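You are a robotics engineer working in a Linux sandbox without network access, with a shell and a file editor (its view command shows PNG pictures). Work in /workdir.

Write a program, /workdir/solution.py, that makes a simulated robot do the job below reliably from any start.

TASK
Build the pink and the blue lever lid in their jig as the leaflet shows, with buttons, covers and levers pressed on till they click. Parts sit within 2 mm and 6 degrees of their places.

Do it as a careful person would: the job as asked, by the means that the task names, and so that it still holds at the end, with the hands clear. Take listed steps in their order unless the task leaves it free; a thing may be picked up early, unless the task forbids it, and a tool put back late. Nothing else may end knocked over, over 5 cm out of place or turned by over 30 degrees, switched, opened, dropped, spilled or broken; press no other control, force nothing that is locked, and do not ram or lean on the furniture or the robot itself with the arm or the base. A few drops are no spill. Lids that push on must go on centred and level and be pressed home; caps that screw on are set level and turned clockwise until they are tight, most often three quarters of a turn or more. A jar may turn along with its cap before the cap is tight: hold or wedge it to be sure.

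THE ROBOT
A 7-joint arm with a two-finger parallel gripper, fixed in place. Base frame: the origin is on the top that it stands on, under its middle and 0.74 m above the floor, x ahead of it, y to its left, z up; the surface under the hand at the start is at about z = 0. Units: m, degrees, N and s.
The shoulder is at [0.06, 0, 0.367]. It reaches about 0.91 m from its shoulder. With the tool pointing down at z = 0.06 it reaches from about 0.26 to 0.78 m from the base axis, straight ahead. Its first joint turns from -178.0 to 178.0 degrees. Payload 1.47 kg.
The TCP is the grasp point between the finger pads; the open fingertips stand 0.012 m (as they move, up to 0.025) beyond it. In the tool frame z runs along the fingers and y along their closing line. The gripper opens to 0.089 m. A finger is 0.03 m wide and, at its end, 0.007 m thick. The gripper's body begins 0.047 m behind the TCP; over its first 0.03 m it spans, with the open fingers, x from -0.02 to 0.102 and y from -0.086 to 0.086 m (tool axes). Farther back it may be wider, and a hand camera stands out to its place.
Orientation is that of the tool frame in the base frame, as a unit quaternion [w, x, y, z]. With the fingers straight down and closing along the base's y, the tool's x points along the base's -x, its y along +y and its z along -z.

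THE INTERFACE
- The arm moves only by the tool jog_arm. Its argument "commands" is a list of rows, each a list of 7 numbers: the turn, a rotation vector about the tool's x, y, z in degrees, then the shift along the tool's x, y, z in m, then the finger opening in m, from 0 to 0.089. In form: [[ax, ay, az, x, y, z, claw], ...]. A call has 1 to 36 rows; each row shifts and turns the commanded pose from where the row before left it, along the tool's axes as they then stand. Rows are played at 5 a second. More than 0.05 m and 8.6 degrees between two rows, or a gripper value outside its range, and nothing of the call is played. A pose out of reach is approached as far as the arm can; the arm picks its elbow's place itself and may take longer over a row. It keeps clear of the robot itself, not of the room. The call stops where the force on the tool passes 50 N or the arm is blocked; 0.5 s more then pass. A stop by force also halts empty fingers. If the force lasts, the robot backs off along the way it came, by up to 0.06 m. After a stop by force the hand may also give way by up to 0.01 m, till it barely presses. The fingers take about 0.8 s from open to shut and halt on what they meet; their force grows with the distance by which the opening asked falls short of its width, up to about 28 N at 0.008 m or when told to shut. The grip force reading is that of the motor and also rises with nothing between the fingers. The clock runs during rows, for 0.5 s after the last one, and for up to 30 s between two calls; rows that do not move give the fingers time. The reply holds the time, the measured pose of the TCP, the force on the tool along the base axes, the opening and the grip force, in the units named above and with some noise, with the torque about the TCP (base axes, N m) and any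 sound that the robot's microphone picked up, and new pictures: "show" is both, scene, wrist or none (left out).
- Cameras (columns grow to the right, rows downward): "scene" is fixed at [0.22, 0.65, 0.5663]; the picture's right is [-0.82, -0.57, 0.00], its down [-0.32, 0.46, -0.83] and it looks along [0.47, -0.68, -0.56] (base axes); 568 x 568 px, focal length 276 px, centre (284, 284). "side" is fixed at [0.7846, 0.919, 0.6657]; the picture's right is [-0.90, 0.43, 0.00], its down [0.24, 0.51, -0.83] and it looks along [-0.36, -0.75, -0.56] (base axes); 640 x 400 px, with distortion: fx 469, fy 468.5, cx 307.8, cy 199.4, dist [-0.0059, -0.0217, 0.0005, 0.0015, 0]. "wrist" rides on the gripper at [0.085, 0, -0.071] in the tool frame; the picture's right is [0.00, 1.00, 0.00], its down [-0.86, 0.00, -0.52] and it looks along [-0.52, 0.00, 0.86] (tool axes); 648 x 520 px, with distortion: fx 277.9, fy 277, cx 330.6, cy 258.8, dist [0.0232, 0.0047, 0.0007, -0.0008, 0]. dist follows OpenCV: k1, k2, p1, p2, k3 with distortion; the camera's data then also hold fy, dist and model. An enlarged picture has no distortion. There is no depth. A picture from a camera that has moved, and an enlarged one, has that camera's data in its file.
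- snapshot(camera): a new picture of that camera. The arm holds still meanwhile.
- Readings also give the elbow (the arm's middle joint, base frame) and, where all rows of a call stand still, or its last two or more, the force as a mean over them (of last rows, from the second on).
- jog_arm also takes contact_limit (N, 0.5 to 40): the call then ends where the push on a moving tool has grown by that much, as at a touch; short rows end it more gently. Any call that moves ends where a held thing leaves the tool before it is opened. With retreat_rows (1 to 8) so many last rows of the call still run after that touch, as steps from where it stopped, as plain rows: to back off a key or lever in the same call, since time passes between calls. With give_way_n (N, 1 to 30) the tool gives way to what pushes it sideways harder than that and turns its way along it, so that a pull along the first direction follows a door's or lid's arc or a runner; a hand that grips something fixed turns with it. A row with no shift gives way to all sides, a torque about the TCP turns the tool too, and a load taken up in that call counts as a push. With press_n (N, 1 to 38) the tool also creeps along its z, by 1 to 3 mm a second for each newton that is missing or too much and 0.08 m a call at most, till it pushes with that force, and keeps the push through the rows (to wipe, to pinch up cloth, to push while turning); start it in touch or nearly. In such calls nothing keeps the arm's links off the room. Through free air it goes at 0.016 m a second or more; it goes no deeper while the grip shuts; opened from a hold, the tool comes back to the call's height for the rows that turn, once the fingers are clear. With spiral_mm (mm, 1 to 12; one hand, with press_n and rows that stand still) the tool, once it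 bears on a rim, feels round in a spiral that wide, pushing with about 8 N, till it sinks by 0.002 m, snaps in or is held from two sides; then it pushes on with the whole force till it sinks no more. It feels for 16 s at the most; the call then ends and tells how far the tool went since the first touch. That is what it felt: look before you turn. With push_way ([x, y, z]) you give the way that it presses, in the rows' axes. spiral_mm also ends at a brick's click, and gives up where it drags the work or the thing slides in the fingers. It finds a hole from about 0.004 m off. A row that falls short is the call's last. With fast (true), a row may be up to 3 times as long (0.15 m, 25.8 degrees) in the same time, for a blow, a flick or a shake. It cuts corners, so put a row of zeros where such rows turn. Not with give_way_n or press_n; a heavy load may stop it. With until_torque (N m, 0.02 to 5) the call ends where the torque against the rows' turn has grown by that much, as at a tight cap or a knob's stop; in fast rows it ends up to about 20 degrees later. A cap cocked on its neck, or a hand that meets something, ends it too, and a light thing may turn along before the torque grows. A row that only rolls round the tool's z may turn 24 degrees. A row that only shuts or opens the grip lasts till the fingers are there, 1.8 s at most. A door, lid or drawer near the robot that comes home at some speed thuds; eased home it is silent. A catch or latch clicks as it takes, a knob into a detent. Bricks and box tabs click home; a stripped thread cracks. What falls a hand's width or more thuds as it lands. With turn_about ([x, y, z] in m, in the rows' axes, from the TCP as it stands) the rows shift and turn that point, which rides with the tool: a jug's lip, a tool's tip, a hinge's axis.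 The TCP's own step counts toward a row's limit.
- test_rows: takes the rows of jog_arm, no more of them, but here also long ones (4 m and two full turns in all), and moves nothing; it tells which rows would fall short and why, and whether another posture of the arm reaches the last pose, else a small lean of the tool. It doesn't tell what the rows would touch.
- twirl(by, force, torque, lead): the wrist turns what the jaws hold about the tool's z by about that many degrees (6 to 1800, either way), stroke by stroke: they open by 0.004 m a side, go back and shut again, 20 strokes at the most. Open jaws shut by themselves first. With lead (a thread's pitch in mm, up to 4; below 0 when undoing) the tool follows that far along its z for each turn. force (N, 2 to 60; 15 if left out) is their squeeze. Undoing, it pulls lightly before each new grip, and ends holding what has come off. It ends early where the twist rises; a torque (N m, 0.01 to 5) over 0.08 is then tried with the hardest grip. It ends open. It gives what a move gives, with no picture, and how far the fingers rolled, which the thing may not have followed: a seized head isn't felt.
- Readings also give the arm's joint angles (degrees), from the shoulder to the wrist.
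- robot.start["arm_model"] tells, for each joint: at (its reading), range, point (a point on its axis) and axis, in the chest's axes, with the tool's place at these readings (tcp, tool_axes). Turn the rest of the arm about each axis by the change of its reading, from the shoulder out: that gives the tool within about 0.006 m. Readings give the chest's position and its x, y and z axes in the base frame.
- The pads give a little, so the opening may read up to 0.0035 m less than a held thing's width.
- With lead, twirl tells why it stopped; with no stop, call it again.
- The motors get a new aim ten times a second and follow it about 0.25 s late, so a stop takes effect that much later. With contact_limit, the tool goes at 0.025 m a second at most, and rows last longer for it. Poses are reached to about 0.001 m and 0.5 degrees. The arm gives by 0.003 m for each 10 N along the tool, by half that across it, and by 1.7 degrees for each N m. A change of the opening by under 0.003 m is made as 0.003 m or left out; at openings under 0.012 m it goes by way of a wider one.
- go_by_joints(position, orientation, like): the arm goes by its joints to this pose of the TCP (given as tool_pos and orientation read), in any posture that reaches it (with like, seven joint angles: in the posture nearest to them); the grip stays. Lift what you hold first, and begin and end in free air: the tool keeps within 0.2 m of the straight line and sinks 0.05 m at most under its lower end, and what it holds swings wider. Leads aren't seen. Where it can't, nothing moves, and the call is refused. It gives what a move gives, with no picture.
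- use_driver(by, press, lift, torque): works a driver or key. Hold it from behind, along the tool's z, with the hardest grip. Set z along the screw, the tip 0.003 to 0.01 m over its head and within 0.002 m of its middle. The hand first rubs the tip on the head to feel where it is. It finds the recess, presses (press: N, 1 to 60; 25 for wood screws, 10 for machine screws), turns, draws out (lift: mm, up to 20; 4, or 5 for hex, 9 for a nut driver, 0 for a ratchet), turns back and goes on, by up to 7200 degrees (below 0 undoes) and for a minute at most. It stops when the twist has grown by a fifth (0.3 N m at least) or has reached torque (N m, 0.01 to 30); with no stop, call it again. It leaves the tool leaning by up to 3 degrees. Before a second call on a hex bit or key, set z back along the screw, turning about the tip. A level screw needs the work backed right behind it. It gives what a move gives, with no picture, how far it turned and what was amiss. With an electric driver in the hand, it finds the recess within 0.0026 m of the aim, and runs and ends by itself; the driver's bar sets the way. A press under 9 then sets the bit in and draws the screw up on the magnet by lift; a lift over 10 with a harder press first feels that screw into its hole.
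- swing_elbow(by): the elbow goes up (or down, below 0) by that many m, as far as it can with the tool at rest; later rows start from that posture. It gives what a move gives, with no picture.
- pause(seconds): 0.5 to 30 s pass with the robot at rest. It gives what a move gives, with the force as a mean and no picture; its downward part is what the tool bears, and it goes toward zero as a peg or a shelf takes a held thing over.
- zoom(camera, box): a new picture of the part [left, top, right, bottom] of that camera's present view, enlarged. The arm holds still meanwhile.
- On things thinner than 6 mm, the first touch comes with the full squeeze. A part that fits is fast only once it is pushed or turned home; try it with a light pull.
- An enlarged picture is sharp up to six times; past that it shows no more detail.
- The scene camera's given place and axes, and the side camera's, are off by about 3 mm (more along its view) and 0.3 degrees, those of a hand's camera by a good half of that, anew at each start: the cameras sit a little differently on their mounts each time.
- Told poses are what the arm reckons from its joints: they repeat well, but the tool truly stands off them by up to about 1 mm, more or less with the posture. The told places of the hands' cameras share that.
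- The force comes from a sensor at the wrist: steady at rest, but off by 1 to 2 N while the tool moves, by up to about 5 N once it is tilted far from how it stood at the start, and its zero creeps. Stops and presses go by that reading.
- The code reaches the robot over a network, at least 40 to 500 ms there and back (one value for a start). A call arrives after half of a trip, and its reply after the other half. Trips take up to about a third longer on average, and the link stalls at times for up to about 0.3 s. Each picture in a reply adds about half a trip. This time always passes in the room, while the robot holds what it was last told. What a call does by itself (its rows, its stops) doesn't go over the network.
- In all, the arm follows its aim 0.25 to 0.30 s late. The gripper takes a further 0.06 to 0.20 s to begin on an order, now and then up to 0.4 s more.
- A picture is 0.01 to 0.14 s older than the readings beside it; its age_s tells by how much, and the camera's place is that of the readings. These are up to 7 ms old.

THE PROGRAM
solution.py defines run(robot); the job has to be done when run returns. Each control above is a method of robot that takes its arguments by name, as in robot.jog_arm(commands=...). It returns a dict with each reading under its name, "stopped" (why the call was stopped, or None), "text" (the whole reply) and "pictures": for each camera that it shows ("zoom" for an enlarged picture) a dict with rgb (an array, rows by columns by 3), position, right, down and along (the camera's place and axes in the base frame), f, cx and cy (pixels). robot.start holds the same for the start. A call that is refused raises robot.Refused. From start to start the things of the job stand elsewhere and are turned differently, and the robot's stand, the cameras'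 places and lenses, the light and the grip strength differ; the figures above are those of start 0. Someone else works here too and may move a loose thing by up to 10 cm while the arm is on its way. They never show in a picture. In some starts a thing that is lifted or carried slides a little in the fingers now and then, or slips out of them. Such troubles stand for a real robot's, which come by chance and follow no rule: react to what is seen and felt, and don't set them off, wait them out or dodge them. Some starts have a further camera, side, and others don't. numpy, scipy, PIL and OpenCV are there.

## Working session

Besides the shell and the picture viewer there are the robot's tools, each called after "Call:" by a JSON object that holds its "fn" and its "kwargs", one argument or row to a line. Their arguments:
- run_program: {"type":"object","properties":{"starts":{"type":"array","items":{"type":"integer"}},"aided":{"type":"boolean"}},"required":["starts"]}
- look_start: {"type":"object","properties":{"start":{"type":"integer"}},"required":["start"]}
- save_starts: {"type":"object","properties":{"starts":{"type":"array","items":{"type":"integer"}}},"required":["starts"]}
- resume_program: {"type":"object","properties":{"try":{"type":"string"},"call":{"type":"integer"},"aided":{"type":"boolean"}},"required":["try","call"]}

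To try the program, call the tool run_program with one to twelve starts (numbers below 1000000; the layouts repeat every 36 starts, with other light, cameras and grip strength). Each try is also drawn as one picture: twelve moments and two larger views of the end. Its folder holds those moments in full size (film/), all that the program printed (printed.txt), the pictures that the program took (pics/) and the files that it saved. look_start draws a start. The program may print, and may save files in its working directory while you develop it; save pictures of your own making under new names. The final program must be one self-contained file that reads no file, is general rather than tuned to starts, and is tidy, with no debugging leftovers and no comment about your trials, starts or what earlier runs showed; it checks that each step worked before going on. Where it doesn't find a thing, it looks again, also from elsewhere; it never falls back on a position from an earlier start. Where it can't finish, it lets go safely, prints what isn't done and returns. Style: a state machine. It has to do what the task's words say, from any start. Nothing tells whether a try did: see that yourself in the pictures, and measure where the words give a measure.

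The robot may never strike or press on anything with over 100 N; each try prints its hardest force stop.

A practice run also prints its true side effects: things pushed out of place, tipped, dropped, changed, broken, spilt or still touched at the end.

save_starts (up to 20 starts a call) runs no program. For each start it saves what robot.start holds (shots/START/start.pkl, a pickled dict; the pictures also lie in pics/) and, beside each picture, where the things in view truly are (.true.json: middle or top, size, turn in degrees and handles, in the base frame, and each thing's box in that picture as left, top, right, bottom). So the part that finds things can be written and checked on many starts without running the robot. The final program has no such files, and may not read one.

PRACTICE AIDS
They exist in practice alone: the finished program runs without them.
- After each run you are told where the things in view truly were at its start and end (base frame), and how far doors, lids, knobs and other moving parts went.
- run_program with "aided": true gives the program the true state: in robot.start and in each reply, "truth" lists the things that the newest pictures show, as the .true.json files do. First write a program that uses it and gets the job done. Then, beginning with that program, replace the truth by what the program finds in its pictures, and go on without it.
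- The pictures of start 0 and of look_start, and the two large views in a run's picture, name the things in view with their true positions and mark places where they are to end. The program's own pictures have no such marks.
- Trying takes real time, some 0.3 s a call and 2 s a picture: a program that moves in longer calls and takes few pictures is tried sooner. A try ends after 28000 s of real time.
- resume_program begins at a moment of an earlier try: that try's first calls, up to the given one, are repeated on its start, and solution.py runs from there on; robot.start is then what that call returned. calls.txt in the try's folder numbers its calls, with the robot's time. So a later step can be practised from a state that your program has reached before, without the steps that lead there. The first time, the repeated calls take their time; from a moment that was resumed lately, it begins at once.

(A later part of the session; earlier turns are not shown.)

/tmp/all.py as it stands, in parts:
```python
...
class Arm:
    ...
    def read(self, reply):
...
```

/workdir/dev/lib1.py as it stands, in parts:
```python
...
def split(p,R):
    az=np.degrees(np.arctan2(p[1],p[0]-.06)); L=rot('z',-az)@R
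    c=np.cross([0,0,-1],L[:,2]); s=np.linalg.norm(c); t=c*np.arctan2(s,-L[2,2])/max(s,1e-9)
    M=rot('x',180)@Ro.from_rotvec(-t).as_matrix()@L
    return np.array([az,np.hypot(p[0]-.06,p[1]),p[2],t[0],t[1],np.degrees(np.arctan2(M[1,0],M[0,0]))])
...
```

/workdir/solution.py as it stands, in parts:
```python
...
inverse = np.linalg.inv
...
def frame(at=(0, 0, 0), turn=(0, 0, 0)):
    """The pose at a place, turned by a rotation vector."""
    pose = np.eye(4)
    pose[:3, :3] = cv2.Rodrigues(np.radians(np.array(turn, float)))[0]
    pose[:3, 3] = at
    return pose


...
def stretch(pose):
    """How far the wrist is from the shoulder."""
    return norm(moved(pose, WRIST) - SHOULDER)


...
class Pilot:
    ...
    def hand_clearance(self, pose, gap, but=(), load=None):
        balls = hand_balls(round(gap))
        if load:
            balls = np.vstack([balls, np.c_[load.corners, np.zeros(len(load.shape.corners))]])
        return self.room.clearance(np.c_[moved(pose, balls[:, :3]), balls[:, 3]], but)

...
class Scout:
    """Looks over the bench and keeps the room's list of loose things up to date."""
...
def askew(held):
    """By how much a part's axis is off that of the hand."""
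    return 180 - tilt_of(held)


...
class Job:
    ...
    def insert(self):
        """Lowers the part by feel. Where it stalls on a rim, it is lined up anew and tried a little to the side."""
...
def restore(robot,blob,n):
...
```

View /tmp/a.png

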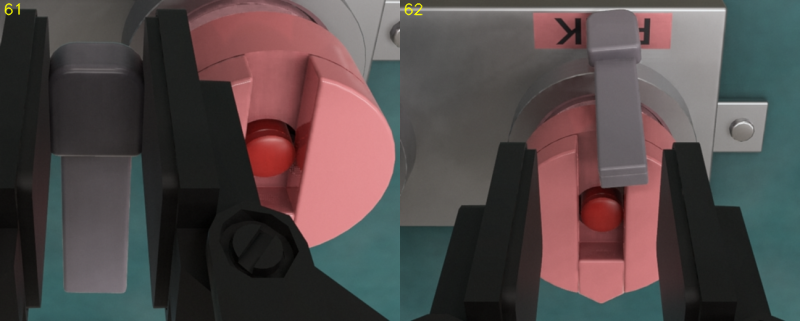

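```bash
cd /workdir/dev; cat > lv.py <<'EOF'
import re,glob,sys
rows=[]
for d in sorted(glob.glob('/workdir/runs/0[4-9]*_start*')):
    n=int(d.split('/')[-1][:3])
    if n<int(sys.argv[1]): continue
    try: L=open(d+'/log.txt').read().split('\n')
    except: continue
    cur=None
    for i,l in enumerate(L):
        if l.startswith('STATE'):
            st=l.split()
            isl=len(st)>2 and st[2]=='lever'
            if isl and st[1]=='line_up': cur=dict(run=d.split('/')[-1],col=st[3])
            if not isl: cur=None
        if cur is None: continue
        if l.startswith('held'): cur['held']=l[5:]
        if l.startswith('hook at'): cur['hook']=l[8:]
        if l.startswith('insert'): cur['ins']=l[7:]
        if l.startswith('seated'): cur['seat']=l[7:]; rows.append(cur); cur['pr']=[]
        if l.startswith('pressed'): cur.setdefault('pr',[]).append(l[8:22])
for r in rows: print(r['run'],r['col'],'|',r.get('hook','')[:24],'|',r.get('ins','').replace('height','')[:48],'|',r['seat'],'|',len(r['pr']),r['pr'][-1:] )
EOF
python3 lv.py 58 | cut -c1-200
```

```text
058_start71 pink | 0.5 [-0.5  0.1  1.5] | 0  62.2 off [-0.5  0.5  1.   0.2 -0.1 -0.1] | [ 0.2  1.1  0.1 -0.1 -9.4  0. ] 0.51 244 | 1 ['1 force 17.9 [']
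058_start71 blue | 0.1 [-1.2  0.2  1.1] | 0  61.8 off [-1.   0.2  0.6 -0.   0.  -0.1] | [ 0.1 -0.2 -0.3 -0.  -7.1 -0.1] 0.46 249 | 1 ['1 force 24.5 [']
058_start72 pink | 1.5 [0.1 0.2 2.5] | 3  63.5 off [-0.2  0.4  2.3 -0.2 -0.   0.1] | [ 0.2  0.6 -0.3  0.  -5.9 -0.3] 0.53 259 | 1 ['1 force 14.4 [']
058_start72 blue | 1.2 [-0.9  0.8  2.2] | 0  62.0 off [-0.2 -0.3  0.8  0.2  0.1  0.2] | [ 1.3  1.1 -0.6  0.1 -5.3 -1.3] 0.52 208 | 1 ['1 force 24.6 [']
058_start73 pink | 0.4 [-0.3 -0.1  1.4] | 0  62.1 off [-0.5  0.   0.9  0.1 -0.2 -0.2] | [ 1.1  0.7  0.1 -0.1 -8.2 -0.6] 0.56 267 | 1 ['1 force 14.2 [']
058_start73 blue | 1.2 [ 0.2 -0.   2.2] | 0  62.9 off [-0.2  0.1  1.7  0.1 -0.  -0.2] | [-0.6  0.2 -0.7  0.  -5.4 -0.4] 0.56 262 | 1 ['1 force 19.5 [']
058_start74 pink | 1.1 [-0.5  0.2  2.1] | 1  62.6 off [-0.7 -0.1  1.4 -0.2 -0.1 -0.1] | [ 0.3 -0.   0.2  0.1 -8.4 -1. ] 0.54 250 | 1 ['1 force 24.7 [']
058_start74 blue | 3.3 [-0.8 -0.3  4.3] | 2  59.8 off [-0.9  0.4 -1.4  0.1 -0.1  0.1] | [ 1.   0.3 -0.5 -0.1 -7.5 -1.2] 0.61 270 | 1 ['1 force 24.0 [']
058_start75 pink | 1.3 [ 0.2 -0.5  2.3] | 1  63.4 off [ 0.1 -0.4  2.2  0.1  0.1 -0. ] | [ 0.8  0.5 -0.  -0.  -7.6  0.2] 0.57 231 | 1 ['1 force 17.6 [']
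058_start75 blue | 1.0 [-0.3  0.1  2. ] | 0  62.2 off [-0.1  0.   1.   0.1  0.1 -0. ] | [ 0.5 -0.  -0.2  0.  -1.2 -0.3] 0.50 241 | 1 ['1 force 25.8 [']
058_start76 pink | 0.3 [-1.1  0.2  1.3] | 0  62.0 off [-1.1  0.2  0.8  0.1  0.2 -0.1] | [ 0.2  0.4 -0.  -0.1 -8.9  0.2] 0.51 250 | 1 ['1 force 27.6 [']
058_start76 blue | 0.2 [-0.4 -0.1  1.2] | 0  61.5 off [-0.6 -0.   0.3  0.3  0.  -0.1] | [ 0.9  0.3 -0.7  0.  -5.2 -0.9] 0.58 265 | 1 ['1 force 22.4 [']
058_start77 pink | 0.6 [-1.6  0.2  1.6] | 2  62.0 off [-0.8  0.1  0.8 -0.   0.1 -0. ] | [-1.5 -0.6 -0.3  0.1 -6.2  0.8] 0.53 253 | 1 ['1 force 26.1 [']
058_start77 blue | -0.6 [-1.2  0.2  0.4] | 2  61.4 off [-0.9  0.2  0.2 -0.2  0.3 -0.1] | [ 0.7  0.1 -1.2  0.1 -6.3 -0.7] 0.56 210 | 1 ['1 force 25.8 [']
058_start78 pink | 0.8 [-0.1  0.1  1.8] | 1  62.7 off [-0.3 -0.1  1.5 -0.1 -0.1  0.1] | [-0.3  0.3  0.  -0.1 -3.8 -1.5] 0.42 262 | 1 ['1 force 18.8 [']
058_start78 blue | 1.2 [-1.  -0.1  2.2] | 2  63.2 off [-0.8  0.1  2.  -0.1  0.  -0.2] | [-0.6  0.8 -0.5 -0.  -5.2 -1.2] 0.58 252 | 1 ['1 force 24.8 [']
058_start79 pink | 0.7 [-0.9  0.   1.7] | 0  62.3 off [-1.   0.4  1.1 -0.   0.1 -0.1] | [ 0.5  0.6  0.  -0.1 -1.6 -1.1] 0.47 255 | 1 ['1 force 16.0 [']
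058_start79 blue | 0.4 [-0.9  0.2  1.4] | 2  62.0 off [-1.2  0.5  0.8  0.1  0.  -0.1] | [ 0.1 -0.5 -0.  -0.  -7.8  0.2] 0.61 231 | 1 ['1 force 11.7 [']
058_start80 pink | 0.7 [-0.1 -0.1  1.7] | 1  62.7 off [-0.5  0.1  1.5 -0.   0.2 -0.1] | [ 0.8 -0.7  0.1 -0.1 -0.3 -0.7] 0.42 226 | 1 ['1 force 21.0 [']
058_start80 blue | 0.0 [-0.6 -0.   1. ] | 0  62.2 off [-0.9  0.5  1.   0.3 -0.1 -0.2] | [ 0.   0.3  0.  -0.1 -1.1 -0.6] 0.64 157 | 1 ['1 force 28.0 [']
058_start81 pink | 0.7 [-0.4  0.7  1.7] | 0  62.2 off [-0.6  0.3  1.  -0.1 -0.   0.1] | [ 0.8 -0.3 -0.  -0.  -7.5  0.7] 0.57 229 | 1 ['1 force 20.2 [']
058_start81 blue | 1.0 [-0.2 -0.3  2. ] | 3  62.6 off [-0.5 -0.3  1.4 -0.2  0.3  0. ] | [ 0.8  0.2 -0.3  0.1 -0.9  0. ] 0.52 223 | 1 ['1 force 25.0 [']
060_start84 pink | 0.8 [-0.8 -0.5  1.8] | 0  62.0 off [-0.8 -0.   0.8 -0.1  0.1 -0.1] | [ 0.9  0.1 -0.   0.  -8.4 -0.8] 0.59 252 | 1 ['1 force 27.0 [']
060_start84 blue | 0.3 [-0.5  0.5  1.3] | 0  62.3 off [-0.6  0.1  1.1  0.   0.1 -0.1] | [ 0.3  0.6 -0.2  0.  -0.9  0.2] 0.57 256 | 1 ['1 force 23.7 [']
060_start85 pink | 0.9 [-1.   0.6  1.9] | 0  62.4 off [-0.8  0.5  1.2  0.1 -0.3 -0. ] | [ 0.4 -0.5  0.1  0.  -8.6  0.4] 0.51 250 | 1 ['1 force 19.2 [']
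060_start85 blue | 0.2 [-0.7 -0.   1.2] | 1  62.1 off [-0.  -0.6  0.9  0.1  0.1 -0.1] | [-0.7 -0.8 -0.4 -0.  -6.7  0.3] 0.62 243 | 1 ['1 force 15.6 [']
060_start86 pink | 0.2 [-0.5  0.3  1.2] | 0  62.2 off [-0.6 -0.5  1.  -0.2  0.  -0.1] | [ 0.3  0.2 -0.1 -0.1 -1.9 -1.2] 0.59 217 | 1 ['1 force 22.8 [']
060_start86 blue | 0.2 [-0.7 -0.2  1.2] | 1  60.8 off [-0.2  0.1 -0.4 -0.1  0.1 -0.1] | [ 1.3 -0.9 -0.1  0.  -7.2  0.1] 0.64 211 | 1 ['1 force 18.6 [']
060_start87 pink | 1.1 [-0.6  0.3  2.1] | 0  62.6 off [-0.5 -0.1  1.4  0.1 -0.  -0.1] | [ 1.2  1.  -0.  -0.1 -8.  -0.3] 0.53 235 | 1 ['1 force 25.6 [']
060_start87 blue | 0.4 [-0.5 -0.   1.4] | 0  62.3 off [-0.7  0.1  1.1  0.1  0.   0. ] | [ 0.1  0.5 -0.3  0.1 -1.1 -0.5] 0.51 256 | 1 ['1 force 13.1 [']
060_start88 pink | 0.3 [-0.5  0.6  1.3] | 4  62.3 off [-0.6  0.8  1.1  0.   0.1 -0.1] | [-1.2 -0.3 -0.3  0.  -5.8  0.8] 0.51 249 | 1 ['1 force 28.3 [']
060_start88 blue | 0.7 [-0.5  0.8  1.7] | 4  62.5 off [-0.5  0.7  1.3 -0.3  0.1 -0.1] | [ 0.3  0.8 -0.3  0.  -0.9 -0.2] 0.60 235 | 1 ['1 force 24.8 [']
060_start89 pink | 0.7 [0.1 0.1 1.7] | 1  62.6 off [ 0.5  0.3  1.4 -0.1  0.1 -0.3] | [-0.7 -0.5 -0.2  0.  -6.1 -0.2] 0.54 262 | 1 ['1 force 25.9 [']
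060_start89 blue | 0.9 [-0.4  0.4  1.9] | 1  62.6 off [-0.1  0.1  1.4  0.   0.2 -0. ] | [ 0.5  0.6 -0.5  0.  -7.4 -0.3] 0.54 258 | 1 ['1 force 19.1 [']
060_start90 pink | 0.7 [-0.8 -0.4  1.7] | 0  62.4 off [-1.  -0.4  1.2 -0.  -0.2  0. ] | [ 0.6  0.8  0.3  0.  -9.4 -0.9] 0.47 258 | 1 ['1 force 26.2 [']
060_start90 blue | 0.8 [-0.7 -0.2  1.8] | 0  62.0 off [-0.6  0.3  0.8 -0.  -0.1 -0.1] | [ 0.2  0.5 -0.2 -0.1 -1.1 -1. ] 0.55 259 | 1 ['1 force 28.2 [']
060_start91 pink | 0.5 [-1.3 -0.6  1.5] | 0  61.9 off [-0.9  0.3  0.7 -0.2 -0.1 -0.1] | [ 0.5  0.6  0.2 -0.1 -9.2  0.2] 0.49 268 | 1 ['1 force 13.9 [']
060_start91 blue | 0.1 [-0.3  0.3  1.1] | 0  62.1 off [-0.4  0.1  0.9  0.1 -0.1 -0.2] | [-1.  -0.8 -0.4 -0.  -6.7  0.8] 0.62 244 | 1 ['1 force 23.0 [']
060_start92 pink | 0.5 [0.  0.2 1.5] | 1  62.3 off [-0.3  0.   1.1  0.   0.3 -0. ] | [-0.8 -0.8 -0.1  0.1 -6.1  0.5] 0.52 246 | 1 ['1 force 22.4 [']
060_start92 blue | 0.9 [-0.8  0.2  1.9] | 0  61.0 off [-0.7 -0.  -0.2 -0.3  0.2 -0. ] | [ 1.   0.5 -0.9  0.  -6.4 -0.4] 0.64 213 | 4 ['1 force 27.1 [']
060_start93 pink | 0.4 [0.  0.2 1.4] | 1  62.1 off [ 0.   0.5  0.9 -0.2  0.1 -0.2] | [ 0.7  0.6 -0.2 -0.  -2.4 -0.8] 0.49 256 | 1 ['1 force 20.4 [']
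060_start93 blue | -0.4 [-1.2  0.5  0.6] | 0  61.2 off [-0.2  0.3  0.  -0.1  0.   0.1] | [ 1.1  0.2 -0.7 -0.  -6.6 -0.2] 0.62 216 | 1 ['1 force 23.7 [']
060_start94 pink | 0.7 [-1.3  0.3  1.7] | 0  61.8 off [-0.3  0.8  0.6  0.2 -0.1 -0.1] | [ 0.1  0.7 -0.3 -0.  -6.   0.1] 0.53 261 | 1 ['1 force 19.2 [']
060_start94 blue | -0.2 [-0.8 -0.   0.8] | 0  61.7 off [-0.5 -0.3  0.5  0.1 -0.  -0.1] | [ 0.8 -0.8 -0.   0.  -7.5 -0.1] 0.55 219 | 1 ['1 force 29.7 [']
062_start88 blue | 1.1 [-0.4  0.5  2.1] | 7  62.9 off [ 0.  -0.1  1.7  0.2  0.1 -0.1] | [-0.7  0.1 -0.6 -0.1 -6.5  0.6] 0.69 246 | 1 ['1 force 28.1 [']
063_start100 pink | 0.0 [-1.   0.7  1. ] | 0  61.8 off [-0.9 -0.2  0.6  0.1  0.3 -0.2] | [ 0.3 -0.5  0.1 -0.1 -8.9 -0.3] 0.54 249 | 1 ['1 force 13.1 [']
063_start100 blue | 0.4 [-0.6  0.4  1.4] | 0  61.8 off [-0.5  0.5  0.6  0.1  0.1 -0.1] | [ 0.3 -0.3 -0.2 -0.  -1.1  0.9] 0.56 258 | 1 ['1 force 23.1 [']
063_start101 pink | 0.7 [-0.3  0.3  1.7] | 0  62.4 off [-0.7  0.1  1.2  0.  -0.   0.1] | [ 0.2 -0.1 -0.3  0.1 -1.9 -0.1] 0.42 256 | 1 ['1 force 22.8 [']
063_start101 blue | -0.2 [-1.1  0.   0.8] | 0  61.5 off [-0.9 -0.   0.3 -0.2  0.1  0.1] | [ 0.7  0.6 -0.6 -0.  -7.2 -0.3] 0.54 232 | 1 ['1 force 19.8 [']
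063_start102 pink | 1.0 [-0.7 -0.2  2. ] | 0  62.8 off [-1.  -0.3  1.6 -0.1  0.2  0.1] | [ 0.5  0.4 -0.2 -0.  -1.9 -1.2] 0.50 258 | 1 ['1 force 23.3 [']
063_start102 blue | 1.2 [-0.5  0.4  2.2] | 0  62.7 off [-0.8  0.1  1.5 -0.   0.  -0.2] | [-0.7 -0.7 -0.4 -0.1 -6.9  0.2] 0.64 258 | 1 ['1 force 19.4 [']
063_start103 pink | 0.1 [-0.6  0.9  1.1] | 1  61.8 off [-0.  -0.2  0.6  0.  -0.2 -0. ] | [-0.9 -0.9 -0.2  0.  -5.9  1. ] 0.49 250 | 1 ['1 force 29.1 [']
063_start103 blue | 0.9 [-1.4  0.5  1.9] | 0  62.4 off [-1.1  0.6  1.2  0.   0.1 -0.2] | [-0.   0.2 -0.3  0.  -1.2  0.3] 0.52 235 | 1 ['1 force 15.6 [']
063_start104 pink | 0.5 [0.2 0.4 1.5] | 1  62.1 off [0.2 0.  0.9 0.1 0.1 0. ] | [-0.3 -0.  -0.1 -0.2 -4.8 -0.9] 0.49 262 | 1 ['0 force 39.0 [']
063_start104 blue | 0.3 [-1.3  0.2  1.3] | 1  62.2 off [-0.5  0.1  1.   0.1  0.1 -0.1] | [ 0.9  0.7 -0.4 -0.1 -4.8 -1.2] 0.64 255 | 1 ['1 force 24.9 [']
063_start118 pink | 0.5 [-0.1  0.1  1.5] | 1  62.0 off [-0.6 -0.   0.8  0.2 -0.1 -0.2] | [ 0.4  0.4 -0.2  0.1 -8.3  0.6] 0.46 234 | 1 ['1 force 31.5 [']
063_start118 blue | 0.8 [-0.9  0.3  1.8] | 0  61.5 off [-1.1  0.1  0.3 -0.2 -0.1 -0. ] | [ 0.9 -0.3 -0.4  0.  -5.6  0.7] 0.56 253 | 1 ['1 force 17.1 [']
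063_start83 pink | 0.0 [-0.9  0.3  1. ] | 0  61.5 off [-0.4  0.5  0.3  0.  -0.1 -0.1] | [ 1.1  0.3  0.1 -0.1 -9.   0.3] 0.55 256 | 1 ['1 force 25.5 [']
063_start83 blue | -0.4 [ 0.4 -0.1  0.6] | 1  62.0 off [ 0.1 -0.1  0.8  0.1 -0.2 -0.3] | [ 0.4 -1.3 -0.2 -0.1 -6.3 -0.4] 0.58 255 | 1 ['1 force 16.9 [']
063_start95 pink | 0.4 [-0.6  0.2  1.4] | 0  61.8 off [-1.2  0.8  0.6 -0.1  0.3  0. ] | [ 0.1  1.6 -0.1 -0.  -7.8 -0.2] 0.49 234 | 1 ['1 force 16.9 [']
063_start96 pink | 1.0 [0.2 0.2 2. ] | 3  62.6 off [-0.3 -0.4  1.4 -0.1  0.   0. ] | [ 0.7 -1.1 -0.  -0.  -8.6 -0. ] 0.60 219 | 1 ['1 force 26.1 [']
063_start96 blue | 0.3 [-1.   0.4  1.3] | 0  62.0 off [-1.2  0.4  0.8  0.2 -0.1 -0.1] | [ 0.6 -0.6  0.   0.  -7.5  0.2] 0.57 234 | 1 ['1 force 26.1 [']
063_start97 pink | 0.2 [-0.9 -0.4  1.2] | 0  62.4 off [-0.7  0.   1.2  0.3  0.  -0. ] | [-0.1 -0.7 -0.1 -0.  -1.8  1. ] 0.53 249 | 1 ['1 force 15.9 [']
063_start97 blue | 1.0 [-0.2  0.6  2. ] | 0  62.7 off [-0.3 -0.   1.5 -0.1 -0.1 -0.2] | [-0.4 -0.5 -0.4 -0.1 -6.5 -0.3] 0.65 261 | 1 ['1 force 22.7 [']
063_start98 pink | 0.4 [-0.1 -0.6  1.4] | 1  62.6 off [-0.2  0.2  1.4  0.1  0.1  0.1] | [-0.3  0.9 -0.1  0.1 -4.2  0.8] 0.41 214 | 1 ['1 force 14.5 [']
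063_start98 blue | 0.8 [ 0.1 -0.1  1.8] | 1  62.0 off [-0.1  0.3  0.8  0.1  0.1 -0.1] | [ 1.3 -0.4 -0.3  0.  -7.7  0.8] 0.59 226 | 1 ['1 force 22.6 [']
063_start99 pink | 1.3 [0.2 0.  2.3] | 1  62.6 off [ 0.2  0.2  1.4  0.3 -0.   0.1] | [ 1.  -0.2  0.   0.  -7.5  0. ] 0.55 228 | 1 ['1 force 22.8 [']
063_start99 blue | 0.7 [-1.  -0.5  1.7] | 0  62.2 off [-0.6 -0.8  1.   0.1  0.   0.1] | [-1.  -0.8 -0.3 -0.  -5.1  0.5] 0.62 237 | 1 ['1 force 11.4 [']
064_start105 pink | 0.3 [-0.6  0.2  1.3] | 0  61.2 off [-0.4 -0.3  0.  -0.2 -0.   0.1] | [-0.3  0.3 -0.3 -0.  -5.  -0.1] 0.61 277 | 1 ['1 force 19.8 [']
064_start105 blue | 0.4 [-1.1  0.6  1.4] | 0  62.0 off [-1.   0.2  0.8  0.2  0.2  0. ] | [ 0.7  0.1 -0.6  0.  -7.  -0.3] 0.60 232 | 1 ['1 force 20.0 [']
064_start106 pink | 0.2 [-0.5  0.5  1.2] | 1  62.3 off [ 0.2 -0.2  1.1  0.3  0.   0.2] | [ 0.1 -0.8  0.1  0.1 -1.9  1.7] 0.49 267 | 1 ['1 force 13.3 [']
064_start106 blue | 0.6 [-0.4 -0.2  1.6] | 0  62.6 off [-0.6 -0.5  1.4 -0.2 -0.  -0.2] | [-0.6  0.  -0.6  0.1 -5.1 -1.3] 0.58 259 | 1 ['1 force 20.0 [']
064_start107 pink | 0.2 [-0.7  0.   1.2] | 0  62.1 off [-1.1 -0.2  0.9 -0.1  0.2 -0. ] | [ 0.8 -0.1  0.   0.  -7.7 -0.1] 0.58 232 | 1 ['1 force 27.5 [']
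064_start107 blue | 0.7 [-1.4  0.6  1.7] | 0  59.0 off [-1.4  0.4 -2.2 -0.2  0.1 -0. ] | [-0.2 -0.9  0.1 -0.  -7.8 -0.1] 0.53 235 | 1 ['1 force 27.9 [']
064_start108 pink | 0.8 [0.1 0.  1.8] | 1  62.7 off [-0.2  0.   1.5 -0.1 -0.   0.2] | [ 1.2 -0.7  0.1 -0.1 -0.8 -0.8] 0.43 223 | 1 ['1 force 25.2 [']
064_start108 blue | 1.0 [-1.5  0.2  2. ] | 0  62.2 off [-1.4 -0.5  1.  -0.2  0.3  0.1] | [ 0.3 -0.1 -0.6  0.1 -5.3 -0.8] 0.53 274 | 1 ['1 force 26.5 [']
064_start109 pink | 0.0 [-2.1  0.   1. ] | 0  61.8 off [-1.2  0.4  0.6 -0.1  0.   0.1] | [ 0.2 -0.5  0.  -0.  -9.5  0.5] 0.57 268 | 1 ['1 force 22.0 [']
064_start109 blue | 0.7 [-0.9  0.2  1.7] | 0  62.0 off [-0.4  0.3  0.8  0.   0.  -0.1] | [-0.5  0.1 -0.5 -0.  -6.6 -0.3] 0.64 261 | 1 ['1 force 27.2 [']
064_start110 pink | 1.0 [0.2 0.1 2. ] | 1  62.9 off [-0.3 -0.1  1.7  0.2  0.2  0.1] | [ 0.6  0.1  0.1  0.  -8.5  0.8] 0.46 238 | 1 ['1 force 26.6 [']
064_start110 blue | 0.8 [-0.6 -0.2  1.8] | 0  60.8 off [-0.3  0.4 -0.4  0.2  0.  -0.1] | [ 0.9  0.5 -0.6 -0.  -7.4 -0.6] 0.55 225 | 1 ['1 force 26.8 [']
064_start111 pink | 0.3 [-0.7  0.3  1.3] | 0  62.5 off [-0.7 -0.3  1.3 -0.   0.2 -0.1] | [ 0.8 -0.3  0.1 -0.  -8.  -0.5] 0.58 232 | 1 ['1 force 18.4 [']
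064_start111 blue | 0.6 [-0.5  0.2  1.6] | 0  62.3 off [-0.2 -0.1  1.1  0.  -0.  -0. ] | [-0.1 -0.6 -0.4 -0.1 -6.4  1. ] 0.62 261 | 1 ['1 force 28.1 [']
064_start112 pink | 0.2 [-1.1 -0.1  1.2] | 2  61.6 off [-0.5 -0.5  0.4  0.2 -0.1 -0. ] | [ 0.4  0.7 -0.  -0.1 -8.7 -0.1] 0.54 250 | 1 ['1 force 24.8 [']
064_start112 blue | 0.1 [-0.8  0.2  1.1] | 0  61.4 off [-0.8  0.   0.2  0.3  0.1  0.3] | [ 0.1 -0.5 -0.4 -0.  -7.3  0.6] 0.62 289 | 1 ['1 force 22.5 [']
064_start113 pink | 1.9 [-1.   0.3  2.9] | 2  63.6 off [-0.5  0.2  2.4 -0.   0.  -0.4] | [-0.4 -0.4 -0.1 -0.  -6.3  1. ] 0.52 247 | 1 ['1 force 26.2 [']
064_start113 blue | -0.3 [-1.2 -0.3  0.7] | 0  60.6 off [-0.6 -0.1 -0.6  0.1 -0.1 -0.2] | [ 1.2  0.5 -0.7  0.1 -5.6 -1. ] 0.51 211 | 1 ['1 force 30.9 [']
064_start114 pink | 1.0 [-1.1  0.3  2. ] | 0  62.9 off [-1.6  0.6  1.7 -0.2  0.1 -0. ] | [-0.1  0.2  0.1  0.2 -1.8  0.6] 0.43 258 | 1 ['1 force 24.6 [']
064_start114 blue | 1.0 [-1.2 -0.2  2. ] | 0  62.3 off [-0.9 -0.   1.1  0.1  0.1 -0. ] | [-0.2  0.2 -0.4  0.  -1.7 -1.6] 0.56 256 | 1 ['1 force 12.7 [']
064_start115 pink | 0.9 [-0.6 -0.   1.9] | 0  62.6 off [-0.8  0.3  1.4 -0.1 -0.  -0.2] | [ 0.8 -0.6  0.1  0.1 -1.8  1. ] 0.45 264 | 1 ['1 force 18.1 [']
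064_start115 blue | 0.8 [-0.8 -0.3  1.8] | 0  61.3 off [-0.1 -0.2  0.1 -0.1 -0.   0.1] | [ 1.1  0.2 -0.8  0.1 -6.6  0.4] 0.52 214 | 1 ['1 force 31.6 [']
064_start95 pink | -0.0 [-0.6  0.5  1. ] | 0  61.7 off [-0.5  0.2  0.5 -0.1  0.  -0. ] | [ 0.6  1.1 -0.   0.  -7.9  0. ] 0.50 220 | 1 ['1 force 17.1 [']
064_start95 blue | -0.5 [-0.9  0.3  0.5] | 0  60.7 off [-0.9  0.6 -0.5  0.   0.  -0. ] | [ 0.8  1.  -0.6  0.1 -3.4 -0.6] 0.52 196 | 4 ['1 force 43.4 [']
073_start116 pink | 0.7 [-1.2 -0.   1.7] | 0  62.4 off [-1.   0.4  1.2  0.1  0.2 -0.1] | [ 0.   0.3 -0.1  0.1 -1.9 -0.7] 0.48 256 | 1 ['1 force 21.2 [']
073_start116 blue | 0.9 [-0.9 -0.   1.9] | 0  62.0 off [-0.3 -0.5  0.8 -0.1 -0.1 -0.2] | [-1.1 -0.9 -0.5  0.1 -6.2  1.2] 0.62 226 | 1 ['1 force 26.6 [']
073_start117 pink | 0.7 [-0.7 -0.1  1.7] | 1  62.6 off [-0.5 -0.3  1.4  0.1  0.  -0.1] | [ 0.4 -1.   0.1  0.2 -1.5  1.5] 0.48 258 | 1 ['1 force 16.1 [']
073_start117 blue | 1.4 [-0.2  0.3  2.4] | 0  62.8 off [-0.6  0.6  1.6  0.  -0.2 -0.1] | [-0.6  0.5 -0.6  0.  -5.  -0.5] 0.56 259 | 1 ['1 force 22.4 [']
073_start120 pink | 0.2 [-0.9 -0.   1.2] | 0  61.2 off [-0.5  0.4 -0.   0.  -0.  -0.1] | [ 0.4  0.3 -0.1 -0.1 -8.9 -1.3] 0.51 264 | 1 ['1 force 28.9 [']
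073_start120 blue | 1.5 [-0.2  0.4  2.5] | 1  62.9 off [-0.8 -0.   1.7 -0.1  0.1 -0.2] | [-0.7  0.3 -0.4 -0.2 -5.6 -1.3] 0.61 259 | 1 ['1 force 23.4 [']
073_start121 pink | 0.4 [-1.6  0.2  1.4] | 0  62.0 off [-0.9 -0.5  0.8  0.  -0.1 -0. ] | [ 0.7 -1.2  0.   0.  -7.8  0.2] 0.51 219 | 1 ['1 force 13.3 [']
073_start121 blue | 0.5 [-0.5  0.1  1.5] | 0  62.2 off [-0.5  0.4  1.   0.1  0.1 -0.1] | [ 0.3  0.4 -0.2 -0.1 -1.4  0.7] 0.56 253 | 1 ['1 force 27.8 [']
073_start122 pink | 1.6 [-0.9 -0.6  2.6] | 0  62.8 off [-0.5 -0.3  1.6 -0.1 -0.1 -0.1] | [-0.5  0.6  0.1 -0.2 -6.2 -0.9] 0.52 220 | 1 ['1 force 32.2 [']
073_start122 blue | 0.6 [-1.1  0.3  1.6] | 0  60.4 off [-0.4 -0.1 -0.8  0.  -0.3 -0.1] | [ 1.1 -0.4 -0.1  0.1 -7.4 -0.2] 0.57 225 | 1 ['1 force -0.1 [']
073_start123 pink | 0.0 [-0.8  0.4  1. ] | 0  62.1 off [-0.6  0.3  0.9 -0.   0.   0.1] | [ 0.6  0.9  0.   0.  -7.5  0.2] 0.52 220 | 1 ['1 force 24.9 [']
073_start123 blue | 1.3 [0.6 0.2 2.3] | 3  62.6 off [ 0.2 -0.1  1.4 -0.1  0.1  0. ] | [-0.2 -0.4 -0.2 -0.2 -6.4 -0.5] 0.56 262 | 1 ['1 force 13.5 [']
073_start124 pink | 1.0 [0.2 0.7 2. ] | 1  62.9 off [ 0.3  1.3  1.7  0.3  0.1 -0. ] | [ 0.7  0.3 -0.1 -0.  -8.7  0.5] 0.51 235 | 1 ['1 force 23.1 [']
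073_start124 blue | 2.1 [-1.2  0.1  3.1] | 0  61.7 off [-0.7  0.4  0.5  0.3 -0.  -0.1] | [-0.2 -1.  -0.3 -0.  -6.2 -0.3] 0.51 213 | 1 ['1 force 27.8 [']
073_start125 pink | 0.1 [-0.3  0.2  1.1] | 0  61.7 off [ 0.2 -0.1  0.5 -0.2  0.1  0.1] | [-0.4 -0.6 -0.1  0.1 -6.1  1.2] 0.54 267 | 1 ['1 force 29.7 [']
073_start125 blue | -0.3 [-1.9  0.1  0.7] | 0  61.4 off [-1.6  0.   0.2 -0.  -0.   0.1] | [ 0.2  0.  -0.5  0.  -5.4 -0.2] 0.54 235 | 1 ['1 force 15.9 [']
073_start126 pink | -0.5 [-0.2 -0.2  0.5] | 1  61.6 off [ 0.  -0.2  0.4 -0.2  0.1 -0.1] | [ 1.1 -0.4 -0.  -0.  -9.  -0.4] 0.49 232 | 1 ['1 force 13.5 [']
073_start126 blue | 0.5 [0.1 0.  1.5] | 1  62.4 off [-0.1  0.1  1.2 -0.1 -0.   0. ] | [ 0.4  0.  -0.1 -0.  -1.2 -0. ] 0.54 258 | 1 ['1 force 15.5 [']
073_start127 pink | 0.3 [-0.9  0.4  1.3] | 0  62.1 off [-0.7  0.6  0.9  0.  -0.1 -0.1] | [ 0.7  0.4  0.1 -0.1 -9.1 -0.8] 0.59 235 | 1 ['1 force 13.7 [']
073_start127 blue | 0.4 [-0.9  0.7  1.4] | 0  62.1 off [-1.1 -0.1  0.9 -0.   0.3 -0. ] | [-0.  -0.5 -0.3 -0.  -1.   0.7] 0.61 258 | 1 ['1 force 19.9 [']
073_start128 pink | 0.8 [-1.1 -0.2  1.8] | 0  62.0 off [-1.   0.2  0.8  0.1  0.2 -0.1] | [-1.5 -0.4 -0.3  0.  -6.3  0.4] 0.47 264 | 1 ['1 force 26.5 [']
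073_start128 blue | -0.5 [-1.  -0.5  0.5] | 0  61.1 off [-0.7 -0.8 -0.1  0.1 -0.   0.2] | [ 1.6 -0.  -0.7  0.1 -3.3 -1. ] 0.47 208 | 2 ['1 force 16.6 [']
074_start2 pink | 0.9 [-1.4  0.2  1.9] | 0  62.2 off [-1.   0.2  1.   0.1 -0.   0.1] | [ 0.4 -0.2  0.1 -0.1 -8.8 -0.4] 0.55 249 | 1 ['1 force 23.0 [']
074_start2 blue | 0.6 [-0.8  0.3  1.6] | 0  62.1 off [-1.  -0.2  0.9  0.2 -0.1  0.1] | [-0.9  0.6 -0.4  0.1 -6.4  0.2] 0.54 261 | 1 ['1 force 15.7 [']
074_start3 pink | 0.7 [-0.6  0.2  1.7] | 1  62.1 off [-0.3 -0.2  0.9 -0.1  0.   0.3] | [ 0.4  0.6  0.1 -0.  -8.5  0.4] 0.50 246 | 1 ['1 force 27.3 [']
074_start3 blue | 0.6 [-0.3  0.5  1.6] | 1  62.4 off [ 0.1  0.6  1.2  0.1 -0.2 -0. ] | [ 0.5  0.9 -0.5 -0.1 -6.9 -0.4] 0.59 222 | 1 ['1 force 22.6 [']
074_start5 pink | 1.7 [-0.7 -0.2  2.7] | 1  63.4 off [-0.4  0.1  2.2 -0.2  0.2 -0.1] | [ 0.4 -0.3  0.2  0.1 -9.7  0.5] 0.57 289 | 1 ['1 force 26.3 [']
074_start5 blue | 1.3 [-0.5 -0.6  2.3] | 11  61.5 off [-0.  -1.1  0.3 -0.2 -0.1  0. ] | [-0.   0.6 -0.   0.   1.4  1.3] 0.19 25 | 7 ['0 force 5.3 [0']
076_start16 pink | 0.3 [0.  0.4 1.3] | 1  62.3 off [-0.  -0.1  1.1  0.2  0.2 -0.1] | [-0.8  0.1 -0.2  0.  -6.4  0.2] 0.56 258 | 1 ['1 force 19.0 [']
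076_start16 blue | 0.6 [-1.2 -0.1  1.6] | 0  61.9 off [-1.5  0.2  0.7  0.2  0.1  0.1] | [-0.   0.6 -0.6 -0.1 -7.  -0.5] 0.60 289 | 1 ['1 force 27.4 [']
077_start129 pink | -0.3 [-0.3  0.1  0.7] | 0  61.7 off [-0.9 -0.   0.5 -0.1  0.2  0.1] | [ 0.3 -1.1  0.1  0.  -7.7  0.3] 0.54 235 | 1 ['1 force 22.2 [']
077_start129 blue | 0.1 [-0.9 -0.6  1.1] | 0  61.6 off [-0.8 -0.2  0.4 -0.1  0.1  0.1] | [ 0.5 -0.9 -0.1 -0.  -7.2 -0.3] 0.55 219 | 1 ['1 force 29.2 [']
077_start130 pink | -0.1 [-0.9 -0.1  0.9] | 0  62.0 off [-1.3  0.1  0.8 -0.  -0.1 -0. ] | [ 0.6  0.3  0.1 -0.1 -2.1 -0.3] 0.30 258 | 7 ['0 force 42.9 [']
077_start131 pink | 0.6 [ 0.  -0.   1.6] | 1  62.1 off [-0.1  0.   0.9 -0.2  0.1 -0.1] | [ 1.2  0.1 -0.1 -0.  -1.6 -0.3] 0.48 240 | 1 ['1 force 19.0 [']
077_start131 blue | 0.1 [-0.8  0.   1.1] | 0  61.2 off [-0.1  0.4  0.  -0.   0.1  0. ] | [ 1.3  1.  -1.   0.1 -6.4 -1. ] 0.68 190 | 1 ['1 force 22.8 [']
077_start132 pink | 0.3 [-1.5 -0.5  1.3] | 0  62.1 off [-1.3 -0.5  0.9  0.   0.1  0.1] | [-0.2 -0.8  0.2 -0.  -8.5 -0. ] 0.57 237 | 1 ['1 force 24.3 [']
077_start132 blue | -0.3 [-0.7 -0.2  0.7] | 0  60.0 off [-1.  -0.1 -1.2 -0.   0.1 -0.1] | [ 0.7  0.  -0.6 -0.  -6.9 -1.1] 0.56 244 | 1 ['1 force 25.5 [']
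077_start133 pink | 0.6 [-0.6 -0.1  1.6] | 0  62.7 off [-0.8  0.1  1.5  0.1  0.3 -0.2] | [ 0.2 -0.5  0.1 -0.2 -2.  -0.5] 0.47 252 | 1 ['1 force 15.8 [']
077_start133 blue | 0.8 [-0.1  0.2  1.8] | 2  62.5 off [-0.8  0.3  1.3 -0.3  0.2 -0.1] | [-0.2  0.5 -0.4  0.1 -1.8 -0.2] 0.54 256 | 1 ['1 force 16.3 [']
077_start134 pink | 0.8 [-1.4  0.3  1.8] | 0  61.7 off [-0.7  0.7  0.5 -0.2 -0.3  0. ] | [-0.7  0.1 -0.  -0.  -6.   0.9] 0.51 262 | 2 ['1 force 28.2 [']
077_start134 blue | 0.6 [-1.  -0.   1.6] | 0  62.3 off [-0.4 -0.   1.1 -0.2  0.2 -0.1] | [ 0.7 -0.9 -0.2 -0.1 -4.4  0.4] 0.51 219 | 1 ['1 force 24.9 [']
077_start135 pink | 1.0 [-0.4 -0.5  2. ] | 0  62.4 off [-0.5 -0.8  1.2 -0.3  0.2 -0.1] | [ 1.3 -0.8  0.   0.  -8.6  0.1] 0.59 217 | 1 ['1 force 19.3 [']
077_start135 blue | 0.1 [-0.5 -0.6  1.1] | 1  61.2 off [-0.5 -0.6 -0.  -0.   0.1  0.3] | [-0.9 -0.6 -0.3 -0.1 -5.   0.5] 0.65 247 | 1 ['1 force 19.1 [']
077_start136 pink | 3.2 [-1.4 -0.1  4.2] | 0  62.8 off [-0.4  0.1  1.6  0.1 -0.2 -0.3] | [ 0.6 -0.5 -0.1  0.1 -8.6  0.3] 0.50 277 | 1 ['1 force 28.6 [']
077_start136 blue | 0.2 [-0.6  0.5  1.2] | 0  62.0 off [-0.4  0.7  0.8  0.   0.1 -0.1] | [ 0.5 -0.1 -0.1  0.  -0.9  0.7] 0.57 240 | 1 ['1 force 19.1 [']
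077_start137 pink | 1.2 [0.1 0.1 2.2] | 1  62.8 off [ 0.  -0.3  1.6  0.2  0.1 -0.1] | [ 0.5 -0.3  0.3  0.1 -8.  -0.2] 0.47 265 | 1 ['1 force 19.7 [']
077_start137 blue | 0.1 [-0.9 -0.1  1.1] | 0  61.9 off [-1.1  0.3  0.7 -0.1  0.1 -0.2] | [ 0.7 -0.7  0.1  0.1 -8.   0.3] 0.56 258 | 1 ['1 force 16.4 [']
077_start138 pink | 2.2 [-1.   0.8  3.2] | 0  62.1 off [-1.2  0.2  0.9  0.2  0.1 -0. ] | [-0.7  0.1 -0.   0.1 -6.   0.9] 0.31 261 | 7 ['0 force 47.0 [']
077_start139 pink | 0.5 [-0.8  0.9  1.5] | 0  61.9 off [-0.2  0.4  0.7 -0.3  0.1  0.1] | [ 0.1  0.1 -0.1  0.  -5.6 -0. ] 0.56 259 | 1 ['1 force 22.2 [']
077_start139 blue | 0.8 [ 0.2 -0.2  1.8] | 1  62.6 off [-0.4 -0.4  1.4 -0.2  0.  -0.2] | [ 0.4 -1.1 -0.1  0.  -1.1  0.9] 0.58 265 | 1 ['1 force 13.7 [']
077_start140 pink | 0.4 [-0.4 -0.3  1.4] | 0  62.0 off [-0.7  0.2  0.8  0.1  0.   0.1] | [ 0.9 -0.  -0.1 -0.  -8.9  0.1] 0.54 229 | 1 ['1 force 12.6 [']
077_start140 blue | 0.4 [-0.4  0.6  1.4] | 1  62.1 off [ 0.2 -0.1  0.9  0.1  0.1 -0.1] | [-0.3  0.4 -0.5 -0.  -5.3 -1.1] 0.65 262 | 1 ['1 force 14.5 [']
```

```bash
cd /workdir/dev; sed -n 19,60p dbg.py; cat build.py; cat x_jigdrop.py | head -40
```

```text
class _P(_pk.Pickler):
    def persistent_id(s,o):
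        if isinstance(o,Counted): return ('robot',)
        if isinstance(o,tuple) and o and o[0] is Trouble: return ('none',)
        if isinstance(o,(Shape,Kind)) or isinstance(o,type) and o.__name__ in globals() and o.__module__==Job.__module__:
            for k,v in globals().items():
                if v is o: return ('g',k)
            if isinstance(o,Kind): return ('kind',o.name)
        if isinstance(o,Stage): return ('stage',o.part)
        if isinstance(o,Grip): return ('grip',*[(k,i) for k in GRIPS for i,g in enumerate(GRIPS[k]) if g is o][0])
        if isinstance(o,list) and o and isinstance(o[0],Outlook): return ('none',)
        if isinstance(o,np.ndarray) and o.size>1e5: return ('none',)
def snap(job,state):
    _os.makedirs('st',exist_ok=True)
    b=_io.BytesIO(); _P(b).dump((job,state.__name__,_N[0]))
    open('st/%03d_%s.pkl'%(job.robot.n,state.__name__),'wb').write(_zl.compress(b.getvalue()))
def restore(robot,blob,n):
    robot=Counted(robot,n)
    class U(_pk.Unpickler):
        def persistent_load(s,p):
            return {'robot':lambda:robot,'g':lambda:globals()[p[1]],'kind':lambda:KINDS[p[1]],'none':lambda:None,
                    'stage':lambda:[t for t in STAGES if t.part==p[1]][0],'grip':lambda:GRIPS[p[1]][p[2]]}[p[0]]()
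    job,name,_N[0]=U(_io.BytesIO(_zl.decompress(blob))).load()
    job.__dict__.setdefault('presses',0)
    if job.scout: job.scout.outlooks=list(job.scout.find_outlooks()); job.scout.safe_spots=job.scout.spots[MID_BENCH.distance(moved(inverse(job.scout.leaflet.pose),job.scout.spots))<0]
    return job,name
def run(robot):
    job=Job(Counted(robot)); job.run(job.find_bench)
import sys,glob,base64
# build.py [final | extra.py ... | run call [steps] [extra.py]]
parts=[open(f).read() for f in sorted(glob.glob('/workdir/dev/src/*.py'))]
src='\n\n'.join(p.rstrip('\n')+'\n' for p in parts)
a=sys.argv[1:]
if a==['final']:
    src=''.join(l for l in src.splitlines(True) if not l.rstrip().endswith('#dbg'))
else:
    src+='\n'+open('/workdir/dev/dbg.py').read()
    if a and not a[0].endswith('.py'):
        f=sorted(glob.glob(f'/workdir/runs/{a[0]}/st/{int(a[1]):03d}_*.pkl'),key=__import__('os').path.getmtime)[0]; print(f)
        src+=f'''
def resumed(robot):
    job,name=restore(robot,_b64.b64decode({base64.b64encode(open(f,'rb').read())!r}),{int(a[1])})
    job.steps=job.steps[:{a[2] if a[2:] and a[2].isdigit() else 99}]
    job.troubles=0
    if {bool(a[2:] and a[2].isdigit())}: Job.finish=lambda self: None
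    return job,name
def run(robot):
    job,name=resumed(robot); job.run(getattr(job,name))
'''
    src+=''.join('\n'+open(f).read() for f in a if f.endswith('.py'))
compile(src,'solution.py','exec'); open('/workdir/solution.py','w').write(src)
_next_carry = Job.carry
_FL={}; _R=np.random.default_rng()
def carry(self):
    key=(self.stage.part,self.colour); _FL[key]=_FL.get(key,0)+1
    if _FL[key]>1 or self.attempts or key[0] in ('valve','seal','button'): return _next_carry(self)
    arm=self.arm; load=self.pilot.load
    for _ in range(60):
        spot=moved(self.jig.pose,np.array([_R.uniform(-95,95),_R.uniform(-40,50),0]))
        if min(norm(spot-place_of(self.nest(c))) for c in NESTS)<44: continue
        pose=frame(spot-moved(arm.aim,load.middle)*(1,1,0))@arm.aim
        for h in (20,30,40,50,60,72):
            pose=raised(pose,h-(pose@load.pose)[2,3])
            if self.pilot.hand_clearance(pose,min(89,self.hold.grip.width+14),load=load)>2: break
        if h<(60 if key[0] in('cover','lever') else 45) and self.pilot.try_travel(pose): break
    else: return _next_carry(self)
    arm.play([arm.aim],min(89,self.hold.grip.width+14)); arm.grip(self.hold.grip.width+18); arm.go(raised(arm.aim,50)); arm.grip(0)
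    self.set_downs=self.troubles=0; note('FLIPPED',*key,place_of(pose),h)
    raise Trouble('dropped on purpose')
Job.carry=carry
```

```bash
cd /workdir/dev; cat > tipb.py <<'EOF'
import glob,sys,types
sys.path.insert(0,'/workdir')
import solution as S
from solution import *
class R: 
    start={}; Refused=Exception
out=[]
S.Scout.find_outlooks=lambda s: []
for d in sorted(glob.glob('/workdir/runs/0[67]*_start*')):
    for f in sorted(glob.glob(d+'/st/*_straighten.pkl')):
        try: job,name=S.restore(R,open(f,'rb').read(),0)
        except Exception as e: print('x',f,e); continue
        arm,load=job.arm,job.pilot.load
        F=np.array([20,0,0.4])
        res=[]
        for a in (0,4,7):
            p=arm.aim@load.pose@frame(F,-a*Y)@frame(-F)@inverse(load.pose)
            res.append((stretch(p),job.pilot.hand_clearance(p,25)))
        out.append((res[0][0],d[-12:],job.colour,np.round(res,1).ravel(),askew(load.pose).round(0)))
out.sort(key=lambda r:r[0])
for r in out[:14]: print(*r[1:])
print(len(out),'min clearance',np.sort([r[3][5] for r in out])[:12])
EOF
python3 tipb.py 2>&1 | tail -20
```

```text
077_start129 blue [222.   11.5 206.2  12.5 195.   12.4] 16.0
077_start132 blue [233.5   4.  226.9   4.3 223.1   4.2] 4.0
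/063_start96 blue [236.6   4.6 229.8   4.7 225.8   4.7] 5.0
064_start110 blue [236.9   4.1 224.2   4.1 215.6   4.1] 1.0
064_start115 blue [237.8  10.6 221.9  10.6 210.3  10.4] 19.0
/063_start83 blue [241.    4.  233.5   4.4 228.9   4.5] 6.0
/063_start95 pink [244.1   3.9 237.5   4.2 233.6   4.2] 4.0
077_start131 blue [244.9  10.  229.2  10.6 217.7   9.5] 32.0
/064_start95 blue [245.   10.6 229.5  10.2 218.1  10. ] 32.0
/064_start95 pink [245.9   5.  239.3   5.3 235.5   5.3] 5.0
077_start131 pink [246.9   4.3 240.1   4.4 236.1   4.5] 5.0
073_start123 blue [254.9   3.1 245.    3.3 238.4   3.2] 3.0
073_start125 blue [257.1   5.  243.3   5.3 233.7   5.2] 4.0
073_start122 blue [257.9  10.3 241.2  11.1 228.9  10.9] 18.0
100 min clearance [-0.7 -0.4  3.2  3.5  3.6  3.7  3.7  3.8  3.9  3.9  3.9  3.9]
```

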